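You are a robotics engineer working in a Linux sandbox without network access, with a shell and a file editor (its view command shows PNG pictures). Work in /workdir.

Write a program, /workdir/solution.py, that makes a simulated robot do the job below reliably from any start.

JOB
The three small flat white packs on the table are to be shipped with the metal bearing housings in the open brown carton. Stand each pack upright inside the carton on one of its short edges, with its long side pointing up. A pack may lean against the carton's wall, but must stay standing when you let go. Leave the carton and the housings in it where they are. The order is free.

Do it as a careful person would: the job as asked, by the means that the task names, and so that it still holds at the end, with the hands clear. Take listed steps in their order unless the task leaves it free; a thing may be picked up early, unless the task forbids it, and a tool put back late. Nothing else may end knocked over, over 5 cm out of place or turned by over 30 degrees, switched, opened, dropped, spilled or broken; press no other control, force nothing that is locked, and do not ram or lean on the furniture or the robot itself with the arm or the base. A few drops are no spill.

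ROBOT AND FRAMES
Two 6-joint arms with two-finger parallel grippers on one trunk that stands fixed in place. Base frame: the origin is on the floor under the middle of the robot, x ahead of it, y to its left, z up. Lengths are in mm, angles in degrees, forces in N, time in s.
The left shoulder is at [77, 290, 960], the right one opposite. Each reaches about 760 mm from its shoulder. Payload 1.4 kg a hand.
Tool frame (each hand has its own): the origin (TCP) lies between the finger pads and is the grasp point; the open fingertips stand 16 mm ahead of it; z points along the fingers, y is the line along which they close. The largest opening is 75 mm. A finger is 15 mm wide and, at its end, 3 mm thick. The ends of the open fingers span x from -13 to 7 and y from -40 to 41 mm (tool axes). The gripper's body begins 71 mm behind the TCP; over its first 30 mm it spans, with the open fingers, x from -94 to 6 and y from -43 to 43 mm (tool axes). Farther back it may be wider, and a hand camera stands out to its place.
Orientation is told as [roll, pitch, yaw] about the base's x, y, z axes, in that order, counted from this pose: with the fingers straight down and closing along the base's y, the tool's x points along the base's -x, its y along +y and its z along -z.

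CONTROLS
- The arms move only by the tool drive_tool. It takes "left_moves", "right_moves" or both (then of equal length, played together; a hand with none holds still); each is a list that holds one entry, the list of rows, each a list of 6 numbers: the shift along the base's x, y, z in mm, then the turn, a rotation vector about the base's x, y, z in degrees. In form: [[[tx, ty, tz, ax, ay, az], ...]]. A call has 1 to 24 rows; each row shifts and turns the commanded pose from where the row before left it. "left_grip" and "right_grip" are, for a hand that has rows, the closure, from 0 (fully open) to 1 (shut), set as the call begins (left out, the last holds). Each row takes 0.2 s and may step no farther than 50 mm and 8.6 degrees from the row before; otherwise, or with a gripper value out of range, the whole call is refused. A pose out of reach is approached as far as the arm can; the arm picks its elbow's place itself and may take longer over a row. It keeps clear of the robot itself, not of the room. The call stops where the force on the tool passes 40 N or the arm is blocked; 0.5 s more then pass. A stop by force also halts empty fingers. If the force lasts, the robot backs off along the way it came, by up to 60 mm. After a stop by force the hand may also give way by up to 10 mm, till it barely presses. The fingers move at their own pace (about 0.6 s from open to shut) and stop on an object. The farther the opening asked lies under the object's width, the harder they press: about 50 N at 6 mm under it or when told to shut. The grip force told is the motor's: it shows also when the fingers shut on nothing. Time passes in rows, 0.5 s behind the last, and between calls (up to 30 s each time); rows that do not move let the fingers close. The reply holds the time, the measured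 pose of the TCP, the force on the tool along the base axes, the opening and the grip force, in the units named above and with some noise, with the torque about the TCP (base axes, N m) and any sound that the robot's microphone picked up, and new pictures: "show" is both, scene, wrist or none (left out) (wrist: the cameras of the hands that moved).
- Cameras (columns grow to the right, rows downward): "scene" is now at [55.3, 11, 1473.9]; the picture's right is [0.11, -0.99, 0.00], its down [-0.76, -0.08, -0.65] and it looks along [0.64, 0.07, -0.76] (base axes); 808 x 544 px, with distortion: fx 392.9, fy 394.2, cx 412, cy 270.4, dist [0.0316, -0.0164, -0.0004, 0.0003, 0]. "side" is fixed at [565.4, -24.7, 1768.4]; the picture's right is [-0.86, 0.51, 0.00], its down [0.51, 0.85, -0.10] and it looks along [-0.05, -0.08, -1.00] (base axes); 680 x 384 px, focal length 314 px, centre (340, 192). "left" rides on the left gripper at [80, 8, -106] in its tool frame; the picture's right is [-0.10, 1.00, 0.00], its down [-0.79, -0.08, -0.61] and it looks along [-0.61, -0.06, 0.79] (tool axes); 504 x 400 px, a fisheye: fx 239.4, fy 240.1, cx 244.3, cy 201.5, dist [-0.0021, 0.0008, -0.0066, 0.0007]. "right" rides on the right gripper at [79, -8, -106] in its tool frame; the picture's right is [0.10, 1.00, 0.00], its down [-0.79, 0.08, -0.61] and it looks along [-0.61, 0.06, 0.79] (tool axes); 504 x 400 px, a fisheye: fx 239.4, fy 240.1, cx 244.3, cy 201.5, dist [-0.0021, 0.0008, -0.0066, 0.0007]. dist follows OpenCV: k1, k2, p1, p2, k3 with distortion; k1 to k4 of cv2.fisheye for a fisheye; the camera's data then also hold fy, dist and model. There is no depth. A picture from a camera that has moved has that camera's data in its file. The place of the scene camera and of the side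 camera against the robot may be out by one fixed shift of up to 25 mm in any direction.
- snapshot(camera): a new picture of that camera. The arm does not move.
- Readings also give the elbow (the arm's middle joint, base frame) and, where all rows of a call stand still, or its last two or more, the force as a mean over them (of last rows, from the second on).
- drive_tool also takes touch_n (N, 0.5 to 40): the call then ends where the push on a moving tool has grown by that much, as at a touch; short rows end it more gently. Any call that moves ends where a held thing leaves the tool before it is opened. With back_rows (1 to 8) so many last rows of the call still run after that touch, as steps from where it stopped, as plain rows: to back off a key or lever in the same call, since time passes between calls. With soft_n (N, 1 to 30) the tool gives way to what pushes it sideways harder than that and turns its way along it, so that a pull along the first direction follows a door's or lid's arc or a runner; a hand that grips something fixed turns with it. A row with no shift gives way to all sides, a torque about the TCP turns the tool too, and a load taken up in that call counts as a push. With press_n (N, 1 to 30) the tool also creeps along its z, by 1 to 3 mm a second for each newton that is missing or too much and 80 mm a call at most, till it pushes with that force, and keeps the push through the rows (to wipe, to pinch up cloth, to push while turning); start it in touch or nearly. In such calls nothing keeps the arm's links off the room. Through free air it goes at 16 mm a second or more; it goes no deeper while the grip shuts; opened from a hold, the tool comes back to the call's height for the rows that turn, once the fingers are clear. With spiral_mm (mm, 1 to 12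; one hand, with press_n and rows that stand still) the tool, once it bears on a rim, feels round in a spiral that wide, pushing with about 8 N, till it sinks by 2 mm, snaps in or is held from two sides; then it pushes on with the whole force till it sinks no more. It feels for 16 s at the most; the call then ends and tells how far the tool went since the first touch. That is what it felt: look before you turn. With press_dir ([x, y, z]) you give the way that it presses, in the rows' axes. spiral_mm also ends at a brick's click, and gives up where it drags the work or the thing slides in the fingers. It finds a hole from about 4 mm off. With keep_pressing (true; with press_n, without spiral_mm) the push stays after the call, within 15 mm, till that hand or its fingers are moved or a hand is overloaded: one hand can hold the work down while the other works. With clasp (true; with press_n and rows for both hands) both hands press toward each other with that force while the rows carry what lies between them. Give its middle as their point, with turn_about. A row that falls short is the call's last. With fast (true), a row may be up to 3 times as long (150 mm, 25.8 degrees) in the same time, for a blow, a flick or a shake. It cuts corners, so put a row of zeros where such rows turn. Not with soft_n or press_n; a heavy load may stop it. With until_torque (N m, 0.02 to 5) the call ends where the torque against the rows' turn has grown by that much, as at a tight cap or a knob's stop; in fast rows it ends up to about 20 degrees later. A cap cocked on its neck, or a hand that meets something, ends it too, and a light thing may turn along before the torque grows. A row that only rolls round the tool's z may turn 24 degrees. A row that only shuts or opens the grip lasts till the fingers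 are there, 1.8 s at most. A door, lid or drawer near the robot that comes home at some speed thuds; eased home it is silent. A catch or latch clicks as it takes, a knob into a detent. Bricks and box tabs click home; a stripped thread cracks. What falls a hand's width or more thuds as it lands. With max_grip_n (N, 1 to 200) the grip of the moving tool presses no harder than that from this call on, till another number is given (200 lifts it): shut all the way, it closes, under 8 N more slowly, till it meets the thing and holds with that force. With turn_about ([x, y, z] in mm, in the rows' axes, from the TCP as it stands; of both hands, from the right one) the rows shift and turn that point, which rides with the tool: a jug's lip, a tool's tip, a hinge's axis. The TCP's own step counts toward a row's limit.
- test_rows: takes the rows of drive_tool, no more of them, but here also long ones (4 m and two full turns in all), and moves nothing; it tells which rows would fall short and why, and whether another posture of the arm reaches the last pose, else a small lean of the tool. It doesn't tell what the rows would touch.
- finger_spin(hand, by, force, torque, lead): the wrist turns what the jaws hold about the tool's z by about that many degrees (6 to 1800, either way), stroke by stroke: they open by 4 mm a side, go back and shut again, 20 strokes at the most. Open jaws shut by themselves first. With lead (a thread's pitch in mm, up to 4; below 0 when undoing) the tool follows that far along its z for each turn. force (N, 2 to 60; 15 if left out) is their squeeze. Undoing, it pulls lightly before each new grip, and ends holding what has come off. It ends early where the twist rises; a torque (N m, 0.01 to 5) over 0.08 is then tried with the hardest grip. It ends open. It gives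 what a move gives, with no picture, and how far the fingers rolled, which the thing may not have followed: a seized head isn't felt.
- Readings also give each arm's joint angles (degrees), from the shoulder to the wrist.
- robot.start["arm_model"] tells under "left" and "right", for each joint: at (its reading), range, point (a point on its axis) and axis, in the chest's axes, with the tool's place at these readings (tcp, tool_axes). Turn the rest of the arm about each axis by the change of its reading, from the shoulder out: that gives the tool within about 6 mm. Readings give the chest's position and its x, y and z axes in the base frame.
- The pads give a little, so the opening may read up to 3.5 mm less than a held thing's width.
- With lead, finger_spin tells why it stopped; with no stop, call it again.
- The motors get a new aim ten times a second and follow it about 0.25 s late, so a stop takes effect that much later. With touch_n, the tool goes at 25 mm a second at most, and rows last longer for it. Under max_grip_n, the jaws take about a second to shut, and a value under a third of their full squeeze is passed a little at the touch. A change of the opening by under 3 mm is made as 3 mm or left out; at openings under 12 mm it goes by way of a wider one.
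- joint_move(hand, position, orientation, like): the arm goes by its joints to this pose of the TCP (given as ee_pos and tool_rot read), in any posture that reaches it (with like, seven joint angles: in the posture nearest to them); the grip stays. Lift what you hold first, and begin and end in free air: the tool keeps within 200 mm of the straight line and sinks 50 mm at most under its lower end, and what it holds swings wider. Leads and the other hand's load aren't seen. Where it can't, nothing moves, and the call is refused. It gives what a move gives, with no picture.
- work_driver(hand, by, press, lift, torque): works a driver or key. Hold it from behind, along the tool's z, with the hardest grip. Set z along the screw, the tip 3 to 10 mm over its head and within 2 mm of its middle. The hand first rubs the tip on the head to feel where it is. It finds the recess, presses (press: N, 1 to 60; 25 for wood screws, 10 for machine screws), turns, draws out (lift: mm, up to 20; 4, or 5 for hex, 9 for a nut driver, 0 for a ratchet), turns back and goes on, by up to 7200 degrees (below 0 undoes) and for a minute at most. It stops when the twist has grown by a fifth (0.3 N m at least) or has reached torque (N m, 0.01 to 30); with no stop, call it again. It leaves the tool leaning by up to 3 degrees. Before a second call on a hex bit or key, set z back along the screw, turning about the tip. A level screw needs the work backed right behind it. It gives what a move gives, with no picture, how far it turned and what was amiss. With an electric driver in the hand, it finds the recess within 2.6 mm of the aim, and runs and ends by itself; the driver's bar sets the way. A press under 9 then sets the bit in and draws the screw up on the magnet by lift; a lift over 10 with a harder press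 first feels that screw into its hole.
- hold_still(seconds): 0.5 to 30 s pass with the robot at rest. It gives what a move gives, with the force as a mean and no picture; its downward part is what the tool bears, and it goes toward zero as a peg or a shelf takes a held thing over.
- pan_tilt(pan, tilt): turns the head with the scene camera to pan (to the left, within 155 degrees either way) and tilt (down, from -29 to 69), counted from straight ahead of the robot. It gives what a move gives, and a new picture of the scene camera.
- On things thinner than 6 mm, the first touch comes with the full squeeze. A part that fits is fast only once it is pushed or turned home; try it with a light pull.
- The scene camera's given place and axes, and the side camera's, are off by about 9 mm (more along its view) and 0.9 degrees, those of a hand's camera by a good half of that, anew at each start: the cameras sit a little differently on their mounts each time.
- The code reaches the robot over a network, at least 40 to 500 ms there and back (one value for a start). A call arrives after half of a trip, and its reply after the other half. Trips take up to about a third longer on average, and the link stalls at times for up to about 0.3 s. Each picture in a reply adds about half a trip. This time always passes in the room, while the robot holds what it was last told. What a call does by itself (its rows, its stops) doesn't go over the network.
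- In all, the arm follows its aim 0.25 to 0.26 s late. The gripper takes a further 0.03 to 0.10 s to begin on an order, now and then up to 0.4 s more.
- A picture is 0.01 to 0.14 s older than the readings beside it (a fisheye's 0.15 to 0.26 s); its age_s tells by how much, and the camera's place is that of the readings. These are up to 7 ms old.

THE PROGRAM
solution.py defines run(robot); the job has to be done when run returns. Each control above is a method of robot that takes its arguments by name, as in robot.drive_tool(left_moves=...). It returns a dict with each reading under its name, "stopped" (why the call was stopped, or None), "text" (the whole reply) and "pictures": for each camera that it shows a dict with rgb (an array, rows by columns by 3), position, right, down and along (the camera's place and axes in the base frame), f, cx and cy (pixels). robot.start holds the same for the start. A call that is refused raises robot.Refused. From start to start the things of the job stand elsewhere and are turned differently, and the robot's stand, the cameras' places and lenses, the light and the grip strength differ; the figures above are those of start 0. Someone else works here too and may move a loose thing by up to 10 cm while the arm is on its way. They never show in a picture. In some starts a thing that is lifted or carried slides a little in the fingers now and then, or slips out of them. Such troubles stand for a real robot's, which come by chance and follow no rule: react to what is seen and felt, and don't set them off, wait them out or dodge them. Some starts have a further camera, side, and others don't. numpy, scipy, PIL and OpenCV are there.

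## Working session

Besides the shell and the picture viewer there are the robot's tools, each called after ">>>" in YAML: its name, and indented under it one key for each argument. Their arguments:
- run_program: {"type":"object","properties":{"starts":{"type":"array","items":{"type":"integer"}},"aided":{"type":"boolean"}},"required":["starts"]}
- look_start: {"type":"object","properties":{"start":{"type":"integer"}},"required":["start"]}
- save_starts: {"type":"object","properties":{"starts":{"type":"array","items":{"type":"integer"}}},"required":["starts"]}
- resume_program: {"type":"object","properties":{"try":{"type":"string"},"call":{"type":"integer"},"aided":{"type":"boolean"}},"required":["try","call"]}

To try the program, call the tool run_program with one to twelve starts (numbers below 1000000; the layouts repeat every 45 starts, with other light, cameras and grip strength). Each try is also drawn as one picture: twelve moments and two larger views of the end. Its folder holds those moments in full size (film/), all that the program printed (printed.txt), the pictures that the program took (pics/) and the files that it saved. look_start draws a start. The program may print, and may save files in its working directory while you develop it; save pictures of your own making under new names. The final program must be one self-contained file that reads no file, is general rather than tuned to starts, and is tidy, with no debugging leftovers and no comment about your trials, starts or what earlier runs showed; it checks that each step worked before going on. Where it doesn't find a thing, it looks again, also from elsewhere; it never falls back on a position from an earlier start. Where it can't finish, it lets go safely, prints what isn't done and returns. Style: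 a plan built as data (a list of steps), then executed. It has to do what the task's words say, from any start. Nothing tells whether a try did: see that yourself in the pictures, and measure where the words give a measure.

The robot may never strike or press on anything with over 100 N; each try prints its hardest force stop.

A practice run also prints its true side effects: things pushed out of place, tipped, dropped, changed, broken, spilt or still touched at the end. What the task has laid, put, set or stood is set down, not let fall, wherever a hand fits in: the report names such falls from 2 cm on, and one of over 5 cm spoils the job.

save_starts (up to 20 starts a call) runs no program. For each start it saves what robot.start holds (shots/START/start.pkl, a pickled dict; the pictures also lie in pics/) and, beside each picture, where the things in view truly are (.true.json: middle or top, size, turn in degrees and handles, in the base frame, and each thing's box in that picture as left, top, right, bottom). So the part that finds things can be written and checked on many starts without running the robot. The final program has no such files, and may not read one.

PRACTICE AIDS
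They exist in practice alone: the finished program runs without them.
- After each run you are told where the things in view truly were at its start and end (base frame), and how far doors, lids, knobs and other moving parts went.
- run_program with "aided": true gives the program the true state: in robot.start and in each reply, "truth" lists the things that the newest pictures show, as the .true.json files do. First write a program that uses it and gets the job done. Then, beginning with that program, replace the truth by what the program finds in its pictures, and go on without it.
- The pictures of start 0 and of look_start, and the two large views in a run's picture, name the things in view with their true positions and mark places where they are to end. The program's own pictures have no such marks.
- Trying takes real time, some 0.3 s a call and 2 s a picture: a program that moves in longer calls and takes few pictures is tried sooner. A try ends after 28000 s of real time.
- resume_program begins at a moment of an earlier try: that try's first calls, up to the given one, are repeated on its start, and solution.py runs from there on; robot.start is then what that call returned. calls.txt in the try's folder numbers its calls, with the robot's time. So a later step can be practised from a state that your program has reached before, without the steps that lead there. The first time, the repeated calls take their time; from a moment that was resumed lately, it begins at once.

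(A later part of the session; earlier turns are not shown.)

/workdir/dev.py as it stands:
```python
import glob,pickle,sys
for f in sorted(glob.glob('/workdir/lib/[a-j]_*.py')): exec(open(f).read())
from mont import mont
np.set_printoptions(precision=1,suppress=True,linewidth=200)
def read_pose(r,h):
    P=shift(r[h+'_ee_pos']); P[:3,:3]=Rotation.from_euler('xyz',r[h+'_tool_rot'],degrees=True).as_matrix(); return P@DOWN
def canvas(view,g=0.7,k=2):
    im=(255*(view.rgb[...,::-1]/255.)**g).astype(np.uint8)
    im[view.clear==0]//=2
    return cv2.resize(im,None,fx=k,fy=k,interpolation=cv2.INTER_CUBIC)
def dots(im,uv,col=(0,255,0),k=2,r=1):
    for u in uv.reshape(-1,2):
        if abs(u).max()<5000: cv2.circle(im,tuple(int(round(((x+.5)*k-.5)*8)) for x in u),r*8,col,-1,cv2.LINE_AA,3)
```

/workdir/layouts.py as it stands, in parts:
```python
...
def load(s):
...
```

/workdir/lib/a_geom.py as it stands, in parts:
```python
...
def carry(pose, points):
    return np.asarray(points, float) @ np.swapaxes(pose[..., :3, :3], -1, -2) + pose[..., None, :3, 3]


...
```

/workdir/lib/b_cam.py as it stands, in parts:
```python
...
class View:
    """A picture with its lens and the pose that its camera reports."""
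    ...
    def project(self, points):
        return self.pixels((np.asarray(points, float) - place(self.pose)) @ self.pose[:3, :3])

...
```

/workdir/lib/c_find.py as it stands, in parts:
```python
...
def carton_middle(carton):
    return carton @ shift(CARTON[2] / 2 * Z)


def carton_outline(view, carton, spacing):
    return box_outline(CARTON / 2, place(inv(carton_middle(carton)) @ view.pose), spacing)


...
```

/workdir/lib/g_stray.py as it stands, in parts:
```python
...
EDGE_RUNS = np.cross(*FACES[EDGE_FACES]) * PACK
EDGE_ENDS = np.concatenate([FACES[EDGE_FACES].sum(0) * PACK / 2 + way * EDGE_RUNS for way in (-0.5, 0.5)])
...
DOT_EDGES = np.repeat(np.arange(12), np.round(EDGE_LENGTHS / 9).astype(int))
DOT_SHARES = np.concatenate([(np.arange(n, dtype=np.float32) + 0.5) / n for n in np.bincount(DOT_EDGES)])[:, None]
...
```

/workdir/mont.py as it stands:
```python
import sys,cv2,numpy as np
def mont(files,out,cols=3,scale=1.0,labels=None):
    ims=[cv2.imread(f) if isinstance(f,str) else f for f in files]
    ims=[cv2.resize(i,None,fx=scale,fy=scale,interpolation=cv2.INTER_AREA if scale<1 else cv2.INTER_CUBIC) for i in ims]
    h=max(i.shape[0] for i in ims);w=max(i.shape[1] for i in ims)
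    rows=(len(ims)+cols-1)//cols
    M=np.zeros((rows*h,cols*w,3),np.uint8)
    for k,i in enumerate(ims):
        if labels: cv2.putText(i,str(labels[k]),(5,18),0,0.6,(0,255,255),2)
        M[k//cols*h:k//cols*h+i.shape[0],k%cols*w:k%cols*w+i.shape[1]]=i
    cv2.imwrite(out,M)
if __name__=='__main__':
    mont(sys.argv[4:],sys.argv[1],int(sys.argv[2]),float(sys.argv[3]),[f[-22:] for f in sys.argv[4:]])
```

>>> run_program:
  starts: [54,69,70,73,82,88]
  aided: true

```text
start 54: the program ran to its end; ended at 125 s after 61 calls; force stops 0; side effects: blister is still touched; picture: runs/035_start54/film.png
truly, at the start (base frame, mm): blister pack middle [434.0, -185.0, 758.0], turned -161.0 degrees; housing carton top [500.0, 22.0, 753.0], turned 101.0 degrees; blister pack middle [646.0, 175.0, 758.0], turned -66.0 degrees; blister pack middle [492.0, 270.0, 758.0], turned -177.0 degrees; bearing in the bearing housing middle [486.0, -46.0, 776.0], slid to 0.0 (shut 0.0, open 7.0); bearing housing middle [486.0, -46.0, 763.0], turned 101.0 degrees; bearing in the bearing housing middle [474.0, 13.0, 776.0], slid to 0.0 (shut 0.0, open 7.0); bearing in the bearing housing middle [457.0, 78.0, 776.0], slid to 0.0 (shut 0.0, open 7.0); open carton middle [500.0, 22.0, 806.0], turned 101.0 degrees; bearing housing middle [474.0, 13.0, 763.0], turned 102.0 degrees; bearing housing middle [457.0, 78.0, 763.0], turned 100.0 degrees; bearing in the bearing housing middle [538.0, -40.0, 776.0], slid to 0.0 (shut 0.0, open 7.0); bearing housing middle [538.0, -40.0, 763.0], turned 99.0 degrees; bearing in the bearing housing middle [515.0, 89.0, 776.0], slid to 0.0 (shut 0.0, open 7.0); bearing in the bearing housing middle [526.0, 30.0, 776.0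], slid to 0.0 (shut 0.0, open 7.0); bearing housing middle [515.0, 89.0, 763.0], turned 103.0 degrees
truly, at the end (base frame, mm): blister pack middle [400.0, 0.0, 910.0], turned 179.0 degrees; housing carton top [500.0, 22.0, 753.0], turned 101.0 degrees; blister pack middle [646.0, 175.0, 758.0], turned -66.0 degrees; blister pack middle [492.0, 270.0, 758.0], turned -177.0 degrees; open carton middle [500.0, 22.0, 806.0], turned 101.0 degrees; bearing in the bearing housing middle [474.0, 13.0, 776.0], slid to 0.0 (shut 0.0, open 7.0); bearing in the bearing housing middle [457.0, 78.0, 776.0], slid to 0.0 (shut 0.0, open 7.0); bearing in the bearing housing middle [486.0, -46.0, 776.0], slid to 0.0 (shut 0.0, open 7.0); bearing housing middle [474.0, 13.0, 763.0], turned 102.0 degrees; bearing housing middle [457.0, 78.0, 763.0], turned 100.0 degrees; bearing housing middle [486.0, -46.0, 763.0], turned 101.0 degrees; bearing in the bearing housing middle [526.0, 30.0, 776.0], slid to 0.0 (shut 0.0, open 7.0); bearing in the bearing housing middle [538.0, -40.0, 776.0], slid to 0.0 (shut 0.0, open 7.0); bearing in the bearing housing middle [515.0, 89.0, 776.0], slid to 0.0 (shut 0.0, open 7.0); bearing housing middle [526.0, 30.0, 763.0], turned 101.0 degrees; bearing housing middle [538.0, -40.0, 763.0], turned 99.0 degrees
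truly, parts that move: bearing in the bearing housing slides from 0 (shut) to 7 (open) mm: 0 at the start, 0 to 0 on the way, 0 at the end
trouble: CRASH
done []

start 69: the program ran to its end; ended at 1433 s after 662 calls; force stops 0; side effects: none; picture: runs/035_start69/film.png
truly, at the start (base frame, mm): blister pack middle [486.0, -212.0, 758.0], turned -93.0 degrees; housing carton top [502.0, -38.0, 753.0], turned -26.0 degrees; blister pack middle [648.0, 214.0, 758.0], turned -40.0 degrees; blister pack middle [466.0, 270.0, 758.0], turned 13.0 degrees; bearing in the bearing housing middle [457.0, 14.0, 776.0], slid to 0.0 (shut 0.0, open 7.0); bearing housing middle [457.0, 14.0, 763.0], turned -26.0 degrees; bearing in the bearing housing middle [429.0, -30.0, 776.0], slid to 0.0 (shut 0.0, open 7.0); bearing housing middle [429.0, -30.0, 763.0], turned -28.0 degrees; open carton middle [502.0, -38.0, 806.0], turned -26.0 degrees; bearing in the bearing housing middle [511.0, -12.0, 776.0], slid to 0.0 (shut 0.0, open 7.0); roll of hazard tape middle [472.0, 375.0, 774.0], turned -90.0 degrees; bearing housing middle [511.0, -12.0, 763.0], turned -26.0 degrees; bearing in the bearing housing middle [493.0, -64.0, 776.0], slid to 0.0 (shut 0.0, open 7.0); bearing housing middle [493.0, -64.0, 763.0], turned -26.0 degrees; bearing in the bearing housing middle [573.0, -39.0, 776.0], slid to 0.0 (shut 0.0, open 7.0); bearing housing middle [573.0, -39.0, 763.0], turned -27.0 degrees
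truly, at the end (base frame, mm): blister pack middle [502.0, -211.0, 775.0], turned -42.0 degrees; housing carton top [502.0, -38.0, 753.0], turned -26.0 degrees; blister pack middle [535.0, -6.0, 774.0], turned 154.0 degrees; blister pack middle [483.0, 34.0, 788.0], turned 42.0 degrees; roll of hazard tape middle [472.0, 375.0, 774.0], turned -90.0 degrees
truly, parts that move: bearing in the bearing housing slides from 0 (shut) to 7 (open) mm: 0 at the start, 0 to 0 on the way, 0 at the end; servo press left start button slides from 0 (shut) to 5 (open) mm: -0 at the start, -0 to -0 on the way, -0 at the end
trouble: the pack slipped out of the fingers
trouble: Q drop slot [-44.1  45.1 105. ]
trouble: Q slot
trouble: the right hand missed the fallen pack
trouble: the right hand does not get down to the fallen pack
trouble: the right hand missed the fallen pack
trouble: the right hand missed the fallen pack
not done: 2 of the 3 packs could not be seen standing upright in the carton
done ['[19. 44. 24.] 143', '[-42.  57.  38.] 90', '[16. 43. 24.] 146', '[-49.  56.  38.] 90']

start 70: the program ran to its end; ended at 812 s after 400 calls; force stops 0; side effects: none; picture: runs/035_start70/film.png
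truly, at the start (base frame, mm): blister pack middle [411.0, -212.0, 758.0], turned -163.0 degrees; housing carton top [499.0, -10.0, 753.0], turned -168.0 degrees; blister pack middle [518.0, 223.0, 758.0], turned 39.0 degrees; blister pack middle [404.0, 235.0, 758.0], turned 46.0 degrees; roll of hazard tape middle [340.0, 375.0, 774.0], turned -90.0 degrees; bearing in the bearing housing middle [443.0, -53.0, 776.0], slid to 0.0 (shut 0.0, open 7.0); bearing in the bearing housing middle [431.0, 4.0, 776.0], slid to 0.0 (shut 0.0, open 7.0); bearing housing middle [443.0, -53.0, 763.0], turned -169.0 degrees; bearing housing middle [431.0, 4.0, 763.0], turned -167.0 degrees; open carton middle [499.0, -10.0, 806.0], turned -168.0 degrees; bearing in the bearing housing middle [491.0, 16.0, 776.0], slid to 0.0 (shut 0.0, open 7.0); bearing in the bearing housing middle [508.0, -36.0, 776.0], slid to 0.0 (shut 0.0, open 7.0); bearing housing middle [491.0, 16.0, 763.0], turned -168.0 degrees; bearing housing middle [508.0, -36.0, 763.0], turned -168.0 degrees; bearing in the bearing housing middle [567.0, -24.0, 776.0], slid to 0.0 (shut 0.0, open 7.0); bearing in the bearing housing middle [561.0, 28.0, 776.0], slid to 0.0 (shut 0.0, open 7.0)
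truly, at the end (base frame, mm): blister pack middle [570.0, -54.0, 788.0], turned -45.0 degrees; housing carton top [499.0, -13.0, 753.0], turned -167.0 degrees; blister pack middle [502.0, -70.0, 788.0], turned 135.0 degrees; blister pack middle [495.0, 46.0, 788.0], turned 135.0 degrees; roll of hazard tape middle [340.0, 375.0, 774.0], turned -90.0 degrees
truly, parts that move: bearing in the bearing housing slides from 0 (shut) to 7 (open) mm: 0 at the start, 0 to 0 on the way, 0 at the end
trouble: Q drop flip [122.7 237.5  37.5]
trouble: Q flip
trouble: Q loose
trouble: Q drop over [-18.1 -27.9 157.3]
trouble: Q over
trouble: a pack stands too near the place that was meant for the next one
done ['[ 59. -56.  38.] 90', '[ 9. 58. 38.] 90', '[ 60. -56.  38.] 90', '[-10. -56.  38.] 90']

start 73: the program ran to its end; ended at 1105 s after 473 calls; force stops 0; side effects: none; picture: runs/035_start73/film.png
truly, at the start (base frame, mm): blister pack middle [463.0, -208.0, 758.0], turned -154.0 degrees; housing carton top [347.0, -25.0, 753.0], turned 92.0 degrees; blister pack middle [580.0, 151.0, 758.0], turned 118.0 degrees; blister pack middle [450.0, 226.0, 758.0], turned 153.0 degrees; bearing in the bearing housing middle [313.0, 37.0, 776.0], slid to 0.0 (shut 0.0, open 7.0); bearing in the bearing housing middle [372.0, 39.0, 776.0], slid to 0.0 (shut 0.0, open 7.0); bearing housing middle [313.0, 37.0, 763.0], turned 91.0 degrees; bearing housing middle [372.0, 39.0, 763.0], turned 94.0 degrees; open carton middle [347.0, -25.0, 806.0], turned 92.0 degrees; bearing in the bearing housing middle [320.0, -30.0, 776.0], slid to 0.0 (shut 0.0, open 7.0); bearing in the bearing housing middle [374.0, -21.0, 776.0], slid to 0.0 (shut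 0.0, open 7.0); bearing housing middle [320.0, -30.0, 763.0], turned 93.0 degrees; bearing housing middle [374.0, -21.0, 763.0], turned 92.0 degrees; bearing in the bearing housing middle [323.0, -90.0, 776.0], slid to 0.0 (shut 0.0, open 7.0); bearing housing middle [323.0, -90.0, 763.0], turned 92.0 degrees; bearing in the bearing housing middle [375.0, -93.0, 776.0], slid to 0.0 (shut 0.0, open 7.0)
truly, at the end (base frame, mm): blister pack middle [293.0, -83.0, 788.0], turned -168.0 degrees; housing carton top [347.0, -25.0, 753.0], turned 92.0 degrees; blister pack middle [612.0, 335.0, 775.0], turned -171.0 degrees; blister pack middle [290.0, 3.0, 788.0], turned -168.0 degrees; roll of hazard tape middle [305.0, 432.0, 774.0], turned -90.0 degrees; bearing in the bearing housing middle [323.0, -90.0, 776.0], slid to 0.0 (shut 0.0, open 7.0); bearing housing middle [323.0, -90.0, 763.0], turned 92.0 degrees; bearing in the bearing housing middle [375.0, -93.0, 776.0], slid to 0.0 (shut 0.0, open 7.0); bearing housing middle [375.0, -93.0, 763.0], turned 90.0 degrees
truly, parts that move: bearing in the bearing housing slides from 0 (shut) to 7 (open) mm: 0 at the start, 0 to 0 on the way, 0 at the end; servo press left start button slides from 0 (shut) to 5 (open) mm: -0 at the start, -0 to -0 on the way, -0 at the end
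trouble: Q drop edge [-342.9  301.9   43.6]
trouble: Q edge
trouble: the right hand has no way to grip the pack
trouble: Q drop slot [ 54.2 -35.7 134.5]
trouble: Q slot
trouble: the left hand has no way to grip the pack
not done: 1 of the 3 packs could not be seen standing upright in the carton
done ['[ 56. -56.  38.] 90', '[-30. -56.  38.] 90']

start 82: the program ran to its end; ended at 1794 s after 872 calls; force stops 0; side effects: none; picture: runs/035_start82/film.png
truly, at the start (base frame, mm): blister pack middle [563.0, -179.0, 758.0], turned -170.0 degrees; housing carton top [536.0, 39.0, 753.0], turned 10.0 degrees; blister pack middle [599.0, 215.0, 758.0], turned 1.0 degrees; blister pack middle [573.0, 327.0, 758.0], turned -136.0 degrees; bearing in the bearing housing middle [469.0, 55.0, 776.0], slid to 0.0 (shut 0.0, open 7.0); bearing housing middle [469.0, 55.0, 763.0], turned 10.0 degrees; roll of hazard tape middle [404.0, 375.0, 774.0], turned -90.0 degrees; bearing in the bearing housing middle [473.0, 2.0, 776.0], slid to 0.0 (shut 0.0, open 7.0); bearing in the bearing housing middle [528.0, 65.0, 776.0], slid to 0.0 (shut 0.0, open 7.0); bearing housing middle [473.0, 2.0, 763.0], turned 8.0 degrees; open carton middle [536.0, 39.0, 806.0], turned 10.0 degrees; bearing housing middle [528.0, 65.0, 763.0], turned 10.0 degrees; bearing in the bearing housing middle [544.0, 13.0, 776.0], slid to 0.0 (shut 0.0, open 7.0); bearing housing middle [544.0, 13.0, 763.0], turned 10.0 degrees; bearing in the bearing housing middle [593.0, 80.0, 776.0], slid to 0.0 (shut 0.0, open 7.0); bearing housing middle [593.0, 80.0, 763.0], turned 9.0 degrees
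truly, at the end (base frame, mm): blister pack middle [522.0, -23.0, 788.0], turned 20.0 degrees; housing carton top [536.0, 39.0, 753.0], turned 10.0 degrees; blister pack middle [446.0, -9.0, 798.0], turned 100.0 degrees; blister pack middle [481.0, 85.0, 788.0], turned -160.0 degrees; roll of hazard tape middle [404.0, 375.0, 774.0], turned -90.0 degrees
truly, parts that move: bearing in the bearing housing slides from 0 (shut) to 7 (open) mm: 0 at the start, 0 to 0 on the way, 0 at the end; servo press left start button slides from 0 (shut) to 5 (open) mm: -0 at the start, -0 to -0 on the way, -0 at the end
trouble: the pack does not hang in the fingers as it should
trouble: the left hand cannot get the pack down to the table
trouble: the left hand cannot get the pack down to the table
trouble: Q drop slot [-68.2  24.5 167.9]
trouble: Q slot
trouble: the right hand's camera cannot get near enough
trouble: Q drop flip [-195.4 -112.9   37.8]
trouble: Q flip
trouble: the pack does not hang in the fingers as it should
trouble: the right hand does not see the carton where it was
trouble: the pack does not hang in the fingers as it should
trouble: the pack slipped out of the fingers
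trouble: the right hand's camera cannot get near enough
trouble: the right hand's camera cannot get near enough
trouble: the right hand's camera cannot get near enough
trouble: the pack slipped out of the fingers
trouble: there is no place to turn the pack upright
not done: 1 of the 3 packs could not be seen standing upright in the carton
done ['[-97. -32.  48.] 82', '[-46.  55.  38.] 90', '[-25. -59.  38.] 90']

start 88: the program ran to its end; ended at 929 s after 470 calls; force stops 0; side effects: none; picture: runs/035_start88/film.png
truly, at the start (base frame, mm): blister pack middle [602.0, -161.0, 758.0], turned -24.0 degrees; housing carton top [456.0, 78.0, 753.0], turned -8.0 degrees; blister pack middle [630.0, 285.0, 758.0], turned -6.0 degrees; blister pack middle [448.0, 241.0, 758.0], turned -154.0 degrees; roll of hazard tape middle [466.0, 425.0, 774.0], turned -90.0 degrees; bearing in the bearing housing middle [397.0, 114.0, 776.0], slid to 0.0 (shut 0.0, open 7.0); bearing housing middle [397.0, 114.0, 763.0], turned -8.0 degrees; bearing in the bearing housing middle [456.0, 106.0, 776.0], slid to 0.0 (shut 0.0, open 7.0); bearing housing middle [456.0, 106.0, 763.0], turned -7.0 degrees; open carton middle [456.0, 78.0, 806.0], turned -8.0 degrees; bearing in the bearing housing middle [385.0, 62.0, 776.0], slid to 0.0 (shut 0.0, open 7.0); bearing in the bearing housing middle [523.0, 100.0, 776.0], slid to 0.0 (shut 0.0, open 7.0); bearing housing middle [385.0, 62.0, 763.0], turned -10.0 degrees; bearing housing middle [523.0, 100.0, 763.0], turned -9.0 degrees; bearing in the bearing housing middle [455.0, 51.0, 776.0], slid to 0.0 (shut 0.0, open 7.0); bearing housing middle [455.0, 51.0, 763.0], turned -8.0 degrees
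truly, at the end (base frame, mm): blister pack middle [527.0, -115.0, 775.0], turned 25.0 degrees; housing carton top [455.0, 78.0, 753.0], turned -8.0 degrees; blister pack middle [475.0, 131.0, 788.0], turned 87.0 degrees; blister pack middle [403.0, 141.0, 788.0], turned 95.0 degrees; roll of hazard tape middle [466.0, 425.0, 774.0], turned -90.0 degrees; bearing in the bearing housing middle [396.0, 114.0, 776.0], slid to 0.0 (shut 0.0, open 7.0); bearing housing middle [396.0, 114.0, 763.0], turned -8.0 degrees
truly, parts that move: bearing in the bearing housing slides from 0 (shut) to 7 (open) mm: 0 at the start, 0 to 0 on the way, 0 at the end; servo press left start button slides from 0 (shut) to 5 (open) mm: -0 at the start, -0 to -0 on the way, -0 at the end
trouble: Q drop edge [ 107.7 -171.5   44.6]
trouble: Q edge
trouble: the right hand has no way to grip the pack
trouble: Q drop slot [  7.2  33.  134.6]
trouble: Q slot
trouble: the right hand has no way to grip the pack
trouble: the right hand has no way to grip the pack
not done: 1 of the 3 packs could not be seen standing upright in the carton
done ['[12. 55. 38.] 90', '[-60.  55.  38.] 90']
```

```bash
cd /workdir; tail -12 runs/035_start54/log.txt | cut -c1-150 | head -10; echo; grep -n -A28 'Q edge' runs/035_start88/log.txt | grep -v '\] carton' | cut -c1-170; echo ...; tail -22 runs/035_start88/log.txt | grep -v '\] carton'| cut -c1-170
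```

```text
    else: misplace(s,arm,slot,mode,np.random.default_rng(int(abs(arm.robot.start['left_ee_pos'][0]*10))+len(TODO)))
          ~~~~~~~~^^^^^^^^^^^^^^^^^^^^^^^^^^^^^^^^^^^^^^^^^^^^^^^^^^^^^^^^^^^^^^^^^^^^^^^^^^^^^^^^^^^^^^^^^^^^^^^^^
  File "solution.py", line 2234, in misplace
    T=packs(o)@inv(arm.held); job.travel(arm,shift(40*Z)@T); arm.glide(T,pace=0.3); arm.settle(T); arm.way_out=[shift(20*Z)@T@shift(-50*Z)]
      ~~~~~^^^
  File "solution.py", line 2231, in packs
    def packs(o): return on_table(o.x,o.y,o.yaw,3+(25*np.sin(np.radians(tip))+35*np.cos(np.radians(tip))))@turn(X,tip)@turn(Y,90+lean)
                                  ^^^
AttributeError: 'NoneType' object has no attribute 'x'


26:trouble: Q edge
27-#58 t113.6 survey the table
35-  stray 3.1 n2 tilt 89 up 90  est(c) [ 100.2 -177.8   21.8] true-est [-3.  -3.4  3.2] tilt 90
41-  stray 0.0 n4 tilt 87 up 85  est(c) [ 91.5 -55.   30.4] true-est [   5.7 -126.2   -5.4] tilt 90
46-  stray -1.3 n4 tilt 90 up 90  est(c) [-14.7  53.1  31.7] true-est [-15.9 107.2 -23.7] tilt 0
49-  stray 8.2 n2 tilt 12 up 79  est(c) [144.8 224.6  18.7] true-est [ -1.3   4.6 -10.7] tilt 0
53-  stray 7.2 n4 tilt 8 up 86  est(c) [142.9 225.4  15.5] true-est [ 0.6  3.8 -7.5] tilt 0
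54-#94 t188.9 draw the pack nearer left 0
...
  stray 1.0 n2 tilt 89 up 11  est(c) [-168.   93.   41.] true-est [107.7 -37.8  -3. ] tilt 90
  stray 0.5 n4 tilt 76 up 14  est(c) [-52.4  31.1  63.4] true-est [ -7.8  24.1 -25.4] tilt 90
  stray 2.2 n2 tilt 88 up 87  est(c) [ 108.4 -176.5   25.6] true-est [-10.3  -4.6  -0.6] tilt 90
  stray 1.9 n2 tilt 60 up 88  est(c) [  -3.1 -317.3   24.8] true-est [101.2 136.2   0.2] tilt 90
#461 t911.1 check that the pack stands cost=0.9 wall=3.0 along=-60.7 tip=-6.0 lean=6.0 rest=3.0 drop=0.0 arch=10.0 slope=0.0 inward=28.0 hand=left out=4.7 found=1.0 check
  standing 1.00 [  3.  -60.7   4.7]  est(c) [-60.7  57.   38. ] true-est [ 0.4 -1.9  0. ] tilt 90
#465 t921.3 check that the pack stands cost=0.5 wall=3.0 along=12.7 tip=0.0 lean=6.0 rest=3.0 drop=0.0 arch=10.0 slope=0.0 inward=28.0 hand=left out=3.3 found=1.0 checked
  standing 1.00 [ 3.  12.7  4. ]  est(c) [12.7 57.  38. ] true-est [-0.2 -1.7  0. ] tilt 90
not done: 1 of the 3 packs could not be seen standing upright in the carton
done ['[12. 55. 38.] 90', '[-60.  55.  38.] 90']
```

```bash
cd /workdir && grep -v -E '\] carton|survey|housings|tips' runs/035_start69/log.txt | sed -n '/slipped/,$p' | cut -c1-150 | head -120
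```

```text
trouble: the pack slipped out of the fingers
  stray 5.3 n2 tilt 88 up 4  est(c) [  70.4 -151.3   34.5] true-est [ 5.5 -4.2 -9.5] tilt 90
  stray 0.4 n4 tilt 67 up 24  est(c) [  26.2 -276.6   34.8] true-est [ 49.6 121.1  -9.8] tilt 90
  stray -0.8 n4 tilt 87 up 84  est(c) [ 21.9 -12.6  32.8] true-est [  53.9 -142.9   -7.8] tilt 90
  stray 1.9 n2 tilt 82 up 83  est(c) [337.4 -51.5  31.1] true-est [-261.6 -104.    -6.1] tilt 90
  stray 3.3 n2 tilt 83 up 88  est(c) [ 148.3 -146.2   27.4] true-est [-72.5  -9.3  -2.4] tilt 90
  stray 0.6 n4 tilt 27 up 89  est(c) [   3.1 -130.8   20. ] true-est [ 72.7 -24.7   5. ] tilt 90
  stray -1.1 n4 tilt 90 up 88  est(c) [-74.1 -54.6  28.5] true-est [ 149.9 -100.9   -3.5] tilt 90
  stray 0.2 n2 tilt 12 up 84  est(c) [-33.5 226.3  15. ] true-est [54.3 64.2 -7. ] tilt 0
  stray 6.2 n2 tilt 5 up 86  est(c) [-167.8  255.8   13.6] true-est [ 0.5  5.2 -5.6] tilt 0
  stray 6.1 n4 tilt 6 up 88  est(c) [-169.1  256.    13.6] true-est [ 1.7  5.1 -5.6] tilt 0
#104 t224.0 grip the pack with the left hand left 0
  [43] pack 1  [663.1 187.  138.3] est(c) [ 23.  284.6   8. ] true-est [-2.3  5.9  0. ] tilt 0
  [44] pack 1  [664.9 184.3 138.3] est(c) [ 25.2 283.4   8. ] true-est [-4.5  7.1  0. ] tilt 0
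  [45] pack 1  [665.  183.2 138.1] est(c) [ 25.8 282.5   8. ] true-est [-5.  8.  0.] tilt 0
#122 t275.1 turn the pack upright left -9
   plan_pivot cost=2.1 wall=0.0 along=24.0 tip=0.0 tilt=0.0 extra=0.0
#139 t299.2 stand the pack in the carton left cost=0.9 wall=3.0 along=-36.0 tip=6.0 lean=6.0 rest=3.0 drop=0.0 arch=10.0 slope=0.0 inward=28.0 hand=le
trouble: Q drop slot [-44.1  45.1 105. ]
trouble: Q slot
  stray 4.0 n4 tilt 88 up 89  est(c) [28.6 59.1 28. ] true-est [1.1 1.  0. ] tilt 90
  stray 4.9 n4 tilt 88 up 87  est(c) [27.4 59.6 30. ] true-est [ 2.2  0.5 -2. ] tilt 90
   fishing left None
   fishing right None
#167 t357.6 draw the fallen pack into the open right
    nudge #172 n2 off [1.3 0.9 1. ] F [-6.2 -4.   0.4] w 0.0
  stray 5.5 n4 tilt 57 up 88  est(c) [24.  50.4 32.1] true-est [ 0.6 -0.6 -3.1] tilt 118
  stray 5.1 n4 tilt 60 up 90  est(c) [24.3 49.7 31.2] true-est [ 0.3  0.1 -2.2] tilt 118
   fishing left None
   fishing right None
#191 t413.5 draw the fallen pack into the open right
    nudge #195 n0 off [-1.2  0.6 -0.7] F [-4.2 -1.7  0.8] w 0.0
  stray -0.1 n4 tilt 84 up 6  est(c) [ 81.7 -53.2  50.8] true-est [  -5.8 -102.3  -25.8] tilt 90
#208 t458.9 grip the pack with the left hand left 0
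  [72] pack 1  [492.6 247.1  11. ] est(c) [-161.4  260.5    8. ] true-est [-5.9  0.6  0. ] tilt 0
  [73] pack 1  [493.  246.4  10.9] est(c) [-160.5  260.1    8. ] true-est [-6.9  0.9  0. ] tilt 0
  [74] pack 1  [493.1 246.7  11. ] est(c) [-160.4  260.3    8. ] true-est [-7.   0.7  0. ] tilt 0
#225 t496.9 turn the pack upright left -9
   plan_pivot cost=2.6 wall=0.0 along=24.0 tip=0.0 tilt=0.0 extra=0.0
#239 t517.5 stand the pack in the carton left cost=0.9 wall=3.0 along=-36.0 tip=6.0 lean=6.0 rest=3.0 drop=0.0 arch=10.0 slope=0.0 inward=28.0 hand=le
    lower #244 n3 off [ 1.4 -0.6 -2. ] F [ 0.4 -0.7 -2.1] w 49.7
    lower #245 n0 off [1.4 0.8 0.9] F [ 0.1 -0.5  1.4] w 49.7
    lower #249 n2 off [-0.8 -1.  -4.6] F [ 2.4 -3.2 -1.7] w 49.7
    lower #252 n2 off [-0.9  0.6 -8.7] F [ 0.1 -0.6  1.9] w 49.7
    lower #255 n2 off [ 0.1  0.1 -0. ] F [ 1.1 -0.5 -2.1] w 49.7
    lower #257 n1 off [-0.4 -0.1 -1.7] F [-3.5  3.3  1.3] w 49.7
#260 t550.9 check that the pack stands cost=0.9 wall=3.0 along=-36.0 tip=6.0 lean=6.0 rest=3.0 drop=0.0 arch=10.0 slope=0.0 inward=28.0 hand=left out=
  standing 1.00 [  3.  -40.7   4. ]  est(c) [-36.  57.  38.] true-est [-5.  -0.2  0. ] tilt 90
  stray 2.3 n4 tilt 89 up 89  est(c) [20.8 51.3 28.3] true-est [ 0.7 -1.9 -0.3] tilt 90
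  stray 2.8 n4 tilt 87 up 88  est(c) [20.2 52.1 28.5] true-est [ 1.3 -2.6 -0.5] tilt 90
  stray 2.6 n4 tilt 84 up 89  est(c) [12.  49.4 28.5] true-est [ 9.5  0.  -0.5] tilt 90
  stray 3.2 n2 tilt 85 up 88  est(c) [ 140.7 -140.4   27.6] true-est [-64.9 -15.1  -2.6] tilt 90
  stray 4.9 n4 tilt 89 up 89  est(c) [  76.5 -154.8   25.6] true-est [-0.7 -0.7 -0.6] tilt 90
   fishing left None
   fishing right cost=7.0 face=0.0 end=270.0 first=-1.0 tilt=112.0 lean=0.0 overhang=38.0 aside=0.0 arch=0.0 opening=75.0
#308 t652.9 pick up the fallen pack right
   fishing right cost=7.0 face=0.0 end=270.0 first=-1.0 tilt=112.0 lean=0.0 overhang=38.0 aside=0.0 arch=0.0 opening=75.0
  stray 0.4 n5 tilt 68 up 23  est(c) [  54.1 -306.9   37.8] true-est [ 21.8 151.5 -12.8] tilt 90
   fishing right cost=1.4 face=0.0 end=0.0 first=0.0 tilt=104.0 lean=0.0 overhang=38.0 aside=0.0 arch=0.0 opening=66.0
    fish #313 n0 off [-0.7  0.7  0.4] F [-1.9 -0.3  1.8] w 66.1
    fish #316 n2 off [-0.5  0.1  0.5] F [-1.3  0.1 -1.5] w 66.1
    fish #317 n0 off [-1.   0.2 -0.4] F [-0.7 -0.2  1.4] w 66.1
    fish #320 n2 off [ 1.  -0.5  0.2] F [-1.1 -0.4  0.6] w 66.1
    fish #321 n0 off [ 0.2 -0.  -0.1] F [0.4 0.9 1.5] w 66.1
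trouble: the right hand missed the fallen pack
  stray 4.6 n2 tilt 60 up 75  est(c) [  62.5 -144.    34.5] true-est [ 13.3 -11.5  -9.5] tilt 90
  stray 0.6 n4 tilt 9 up 82  est(c) [  15.6 -302.4   13.3] true-est [ 60.2 147.   11.7] tilt 90
  stray 3.8 n4 tilt 90 up 90  est(c) [21.  51.5 27.2] true-est [ 0.5 -2.   0.8] tilt 90
  stray 1.7 n4 tilt 71 up 87  est(c) [-18.   42.7  33.5] true-est [39.5  6.8 -5.5] tilt 90
  stray 3.1 n2 tilt 86 up 84  est(c) [ 133.6 -144.5   28.6] true-est [-57.8 -11.   -3.6] tilt 90
  stray 5.2 n4 tilt 89 up 90  est(c) [  77.9 -155.4   25.1] true-est [-2.1 -0.1 -0.1] tilt 90
   fishing left None
   fishing right cost=7.0 face=180.0 end=90.0 first=-1.0 tilt=112.0 lean=0.0 overhang=38.0 aside=0.0 arch=0.0 opening=75.0
#370 t788.2 pick up the fallen pack right
   fishing right cost=7.0 face=180.0 end=90.0 first=-1.0 tilt=112.0 lean=0.0 overhang=38.0 aside=0.0 arch=0.0 opening=75.0
  stray 3.6 n5 tilt 88 up 89  est(c) [  78.1 -155.    25.3] true-est [-2.2 -0.5 -0.3] tilt 90
   fishing right cost=7.0 face=0.0 end=270.0 first=-1.0 tilt=112.0 lean=0.0 overhang=25.0 aside=0.0 arch=0.0 opening=75.0
    fish #375 n1 off [ 0.4  0.6 -0.5] F [-3.7 -0.4  1.6] w 74.5
    fish #379 n3 off [ 1.1 -0.4 -1.3] F [-4.9  0.6  0.2] w 74.5
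    fish #383 n3 off [-0.6  1.7  8. ] F [0.7 0.3 5.3] w 74.5
trouble: the right hand does not get down to the fallen pack
  stray 4.6 n2 tilt 54 up 68  est(c) [  90.  -148.1   35.3] true-est [-14.1  -7.4 -10.3] tilt 90
  stray 1.1 n4 tilt 65 up 81  est(c) [  24.5 -279.2   29.3] true-est [ 51.4 123.7  -4.3] tilt 90
  stray 3.2 n4 tilt 88 up 89  est(c) [19.2 51.7 27.9] true-est [ 2.3 -2.3  0.1] tilt 90
  stray 2.0 n4 tilt 72 up 80  est(c) [-11.4  45.   35.6] true-est [32.9  4.4 -7.6] tilt 90
  stray 2.9 n2 tilt 83 up 86  est(c) [ 139.7 -135.2   28.6] true-est [-63.9 -20.3  -3.6] tilt 90
  stray 5.3 n4 tilt 90 up 89  est(c) [  76.2 -154.4   24.3] true-est [-0.4 -1.   0.7] tilt 90
   fishing left None
   fishing right cost=10.5 face=180.0 end=90.0 first=1.0 tilt=128.0 lean=12.0 overhang=25.0 aside=0.0 arch=0.0 opening=75.0
#426 t908.4 pick up the fallen pack right
   fishing right cost=10.5 face=180.0 end=90.0 first=1.0 tilt=128.0 lean=12.0 overhang=25.0 aside=0.0 arch=0.0 opening=75.0
  stray 0.3 n5 tilt 5 up 85  est(c) [   8.2 -120.2   10.3] true-est [ 67.7 -35.3  14.7] tilt 90
   fishing right cost=8.1 face=0.0 end=0.0 first=0.0 tilt=24.0 lean=12.0 overhang=58.0 aside=-4.0 arch=0.0 opening=66.0
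    fish #434 n3 off [ 1.3 -0.4  1.9] F [ 4.7  1.6 -2.5] w 65.5
    fish #437 n2 off [-0.3  0.6 -0.5] F [2.5 1.9 0.1] w 65.5
    fish #441 n3 off [1.6 0.7 0.4] F [ 1.7  1.4 -0.8] w 65.5
    fish #445 n3 off [ 2.  -0.6  0.1] F [-2.   0.5 -0.3] w 65.5
    fish #446 n0 off [-0.3  1.1 -0.4] F [-1.1  0.   1.8] w 65.5
trouble: the right hand missed the fallen pack
  stray 6.0 n2 tilt 54 up 78  est(c) [  88.7 -143.8   30.2] true-est [-12.9 -11.6  -5.2] tilt 90
  stray 1.7 n4 tilt 41 up 78  est(c) [  16.9 -202.3   29. ] true-est [59.  46.8 -4. ] tilt 90
  stray 2.7 n4 tilt 87 up 90  est(c) [21.4 51.6 27.6] true-est [ 0.1 -2.2  0.4] tilt 90
  stray 1.3 n4 tilt 79 up 87  est(c) [-14.7  42.4  30.3] true-est [36.2  7.1 -2.3] tilt 90
  stray 3.0 n2 tilt 87 up 80  est(c) [ 135.9 -141.9   30. ] true-est [-60.1 -13.6  -5. ] tilt 90
  stray 4.6 n4 tilt 88 up 89  est(c) [  78.3 -155.    25.5] true-est [-2.5 -0.5 -0.5] tilt 90
   fishing left None
   fishing right cost=11.5 face=180.0 end=90.0 first=1.0 tilt=120.0 lean=0.0 overhang=25.0 aside=0.0 arch=0.0 opening=75.0
#491 t1043.2 pick up the fallen pack right
   fishing right cost=11.5 face=180.0 end=90.0 first=1.0 tilt=120.0 lean=0.0 overhang=25.0 aside=0.0 arch=0.0 opening=75.0
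  stray 0.7 n5 tilt 67 up 24  est(c) [  24.4 -322.2   38.8] true-est [ 51.5 166.7 -13.8] tilt 90
   fishing right cost=1.9 face=0.0 end=0.0 first=0.0 tilt=128.0 lean=0.0 overhang=48.0 aside=0.0 arch=0.0 opening=66.0
    fish #499 n3 off [ 0.1 -0.7  0.4] F [ 0.7  0.4 -2.6] w 66.1
    fish #502 n2 off [-0.   0.3 -1. ] F [-4.   1.1 -0.1] w 66.1
    fish #505 n2 off [-1.3  0.6  0.1] F [ 0.1  0.4 -1.8] w 66.1
    fish #507 n1 off [0.2 0.9 0.5] F [-1.9 -0.6 -0.4] w 66.1
    fish #508 n0 off [-1.2 -0.9  0.1] F [-0.1  1.1  1.7] w 66.1
trouble: the right hand missed the fallen pack
  stray 4.5 n2 tilt 56 up 66  est(c) [  66.8 -144.1   36.7] true-est [  9.  -11.4 -11.7] tilt 90
  stray 0.5 n4 tilt 1 up 89  est(c) [  18.7 -298.2    8.9] true-est [ 57.1 142.8  16.1] tilt 90
  stray 3.1 n4 tilt 89 up 89  est(c) [21.6 51.7 28. ] true-est [-0.1 -2.2  0. ] tilt 90
```

```bash
cd /workdir && grep -E '\] carton|stray' runs/035_start69/log.txt | sed -n '8,16p;50,72p' | cut -c1-100; cat > t65.py <<'E'
from dev import *
L=pickle.load(open('runs/'+sys.argv[1]+'/log.pkl','rb')); ims=[];lab=[]
for i in map(int,sys.argv[3:]):
    l=L[i]; v=View(l['pic']); v.pose=l['cam']; c=canvas(v,.7)
    nxt=next((m for m in L[i:] if 'stray' in m),None)
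    if nxt: dots(c,v.project(carry(nxt['stray'],EDGE_ENDS[DOT_EDGES]+EDGE_RUNS[DOT_EDGES]*DOT_SHARES)))
    dots(c,v.project(carry(carton_middle(l['carton']),carton_outline(v,l['carton'],12)[0])),(255,0,0))
    ims.append(c); lab.append(str(i))
mont(ims,'v/a.png',int(sys.argv[2]),1.35/int(sys.argv[2]),lab)
E
```

```text
  [6] carton 0.95 (25,) [504.4 -49.3 -26.4]
  [7] carton 0.98  [504.3 -49.2 -26.4]
  [11] carton 0.97  [502.9 -49.4 -26.6]
  [12] carton 0.98  [502.8 -50.2 -26.8]
  [13] carton 0.91  [502.5 -51.  -27.1]
  [14] carton 0.81  [503.  -47.2 -26.1]
  [15] carton 0.95  [502.6 -50.5 -26.9]
  [16] carton 1.00  [500.6 -50.4 -27. ]
  [17] carton 0.81  [500.2 -50.9 -27. ]
  [42] carton 0.82  [508.2 -52.8 -28.2]
  stray 6.1 n4 tilt 6 up 88  est(c) [-169.1  256.    13.6] true-est [ 1.7  5.1 -5.6] tilt 0
  [46] carton 0.87  [508.8 -53.5 -28.3] swing 45.9 pinch [-17.7   0.    4.5] est(c) [-124.7   23.5  
  [47] carton 0.87  [508.9 -53.6 -28.3] swing -13.0 pinch [-22.7  -1.    3. ] est(c) [-142.    28.4 
  [48] carton 0.91  [509.1 -54.1 -28.3] swing -13.0 pinch [-22.  -1.   3.] est(c) [-48.9  25.9 162.9
  [49] carton 0.95  [509.1 -54.3 -28.3]
  [50] carton 0.88  [509.3 -54.4 -28.3]
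  [51] carton 0.91  [509.4 -54.5 -28.3]
  [52] carton 0.97  [510.  -55.4 -28.4]
  stray 4.0 n4 tilt 88 up 89  est(c) [28.6 59.1 28. ] true-est [1.1 1.  0. ] tilt 90
  [53] carton 0.78  [510.7 -56.3 -28.5]
  [54] carton 0.85  [510.9 -56.3 -28.5]
  [55] carton 0.98  [511.1 -56.4 -28.5]
  stray 4.9 n4 tilt 88 up 87  est(c) [27.4 59.6 30. ] true-est [ 2.2  0.5 -2. ] tilt 90
  [56] carton 0.98  [510.8 -57.4 -28.7]
  [57] carton 0.97  [510.9 -57.1 -28.6]
  [58] carton 0.74  [511.1 -56.6 -28.6]
  [59] carton 0.65  [511.3 -55.8 -28.5]
  [60] carton 1.00  [511.1 -56.4 -28.5]
  [61] carton 0.91  [510.8 -56.7 -28.6]
  [62] carton 0.97  [510.5 -56.7 -28.6]
  [63] carton 0.97  [510.  -57.4 -28.6]
  [64] carton 0.98  [509.9 -57.5 -28.6]
```

```bash
cd /workdir && grep -E '\] carton|stray|slipped' runs/035_start69/log.txt | sed -n '/slipped/,$p' | head -12 | cut -c1-60; OMP_NUM_THREADS=1 python t65.py 035_start69 4 15 16 17 18 19 20 53 55 58 59 60 61
```

```text
trouble: the pack slipped out of the fingers
  [11] carton 0.97  [502.9 -49.4 -26.6]
  [12] carton 0.98  [502.8 -50.2 -26.8]
  [13] carton 0.91  [502.5 -51.  -27.1]
  [14] carton 0.81  [503.  -47.2 -26.1]
  [15] carton 0.95  [502.6 -50.5 -26.9]
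  [16] carton 1.00  [500.6 -50.4 -27. ]
  [17] carton 0.81  [500.2 -50.9 -27. ]
  stray 5.3 n2 tilt 88 up 4  est(c) [  70.4 -151.3   34.5] t
  [18] carton 0.97  [499.8 -51.  -27.1]
  [19] carton 0.93  [499.7 -50.8 -27.1]
  [20] carton 0.96  [499.8 -50.8 -27.1]Traceback (most recent call last):
  File "/workdir/t65.py", line 4, in <module>
    l=L[i]; v=View(l['pic']); v.pose=l['cam']; c=canvas(v,.7)
      ~^^^
IndexError: list index out of range
```

View /workdir/v/a.png

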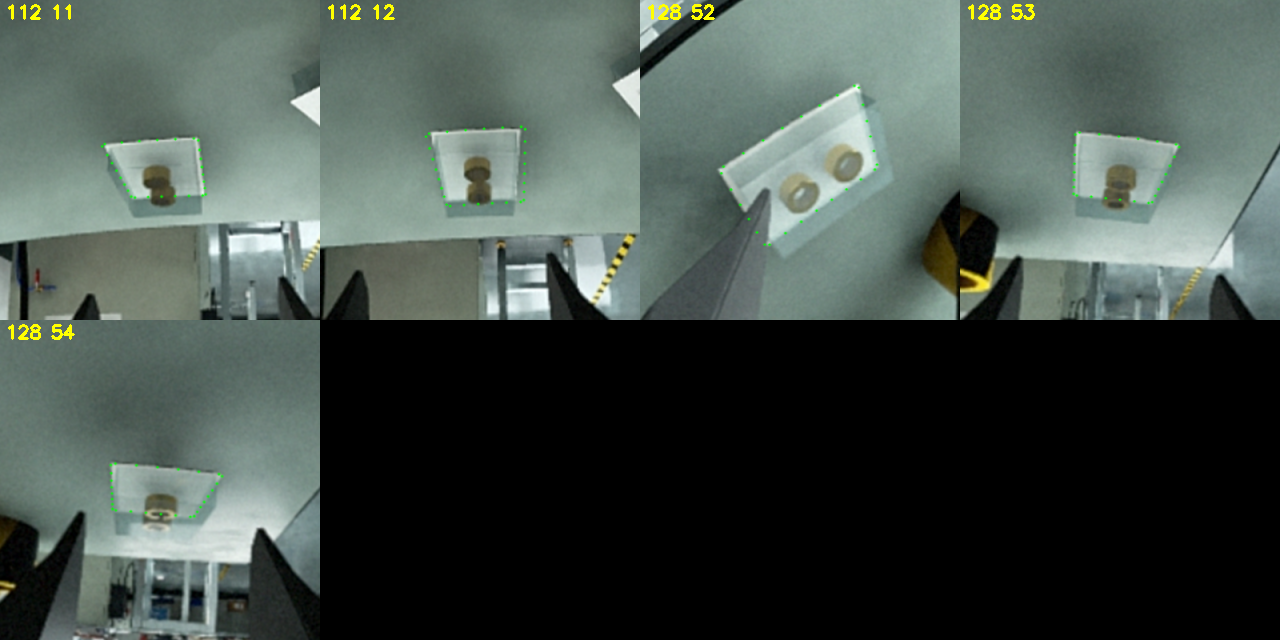

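```bash
cd /workdir && OMP_NUM_THREADS=1 python t65.py 035_start69 4 16 17 18 19 20 50 52 53 && echo ok
```

```text
ok
```

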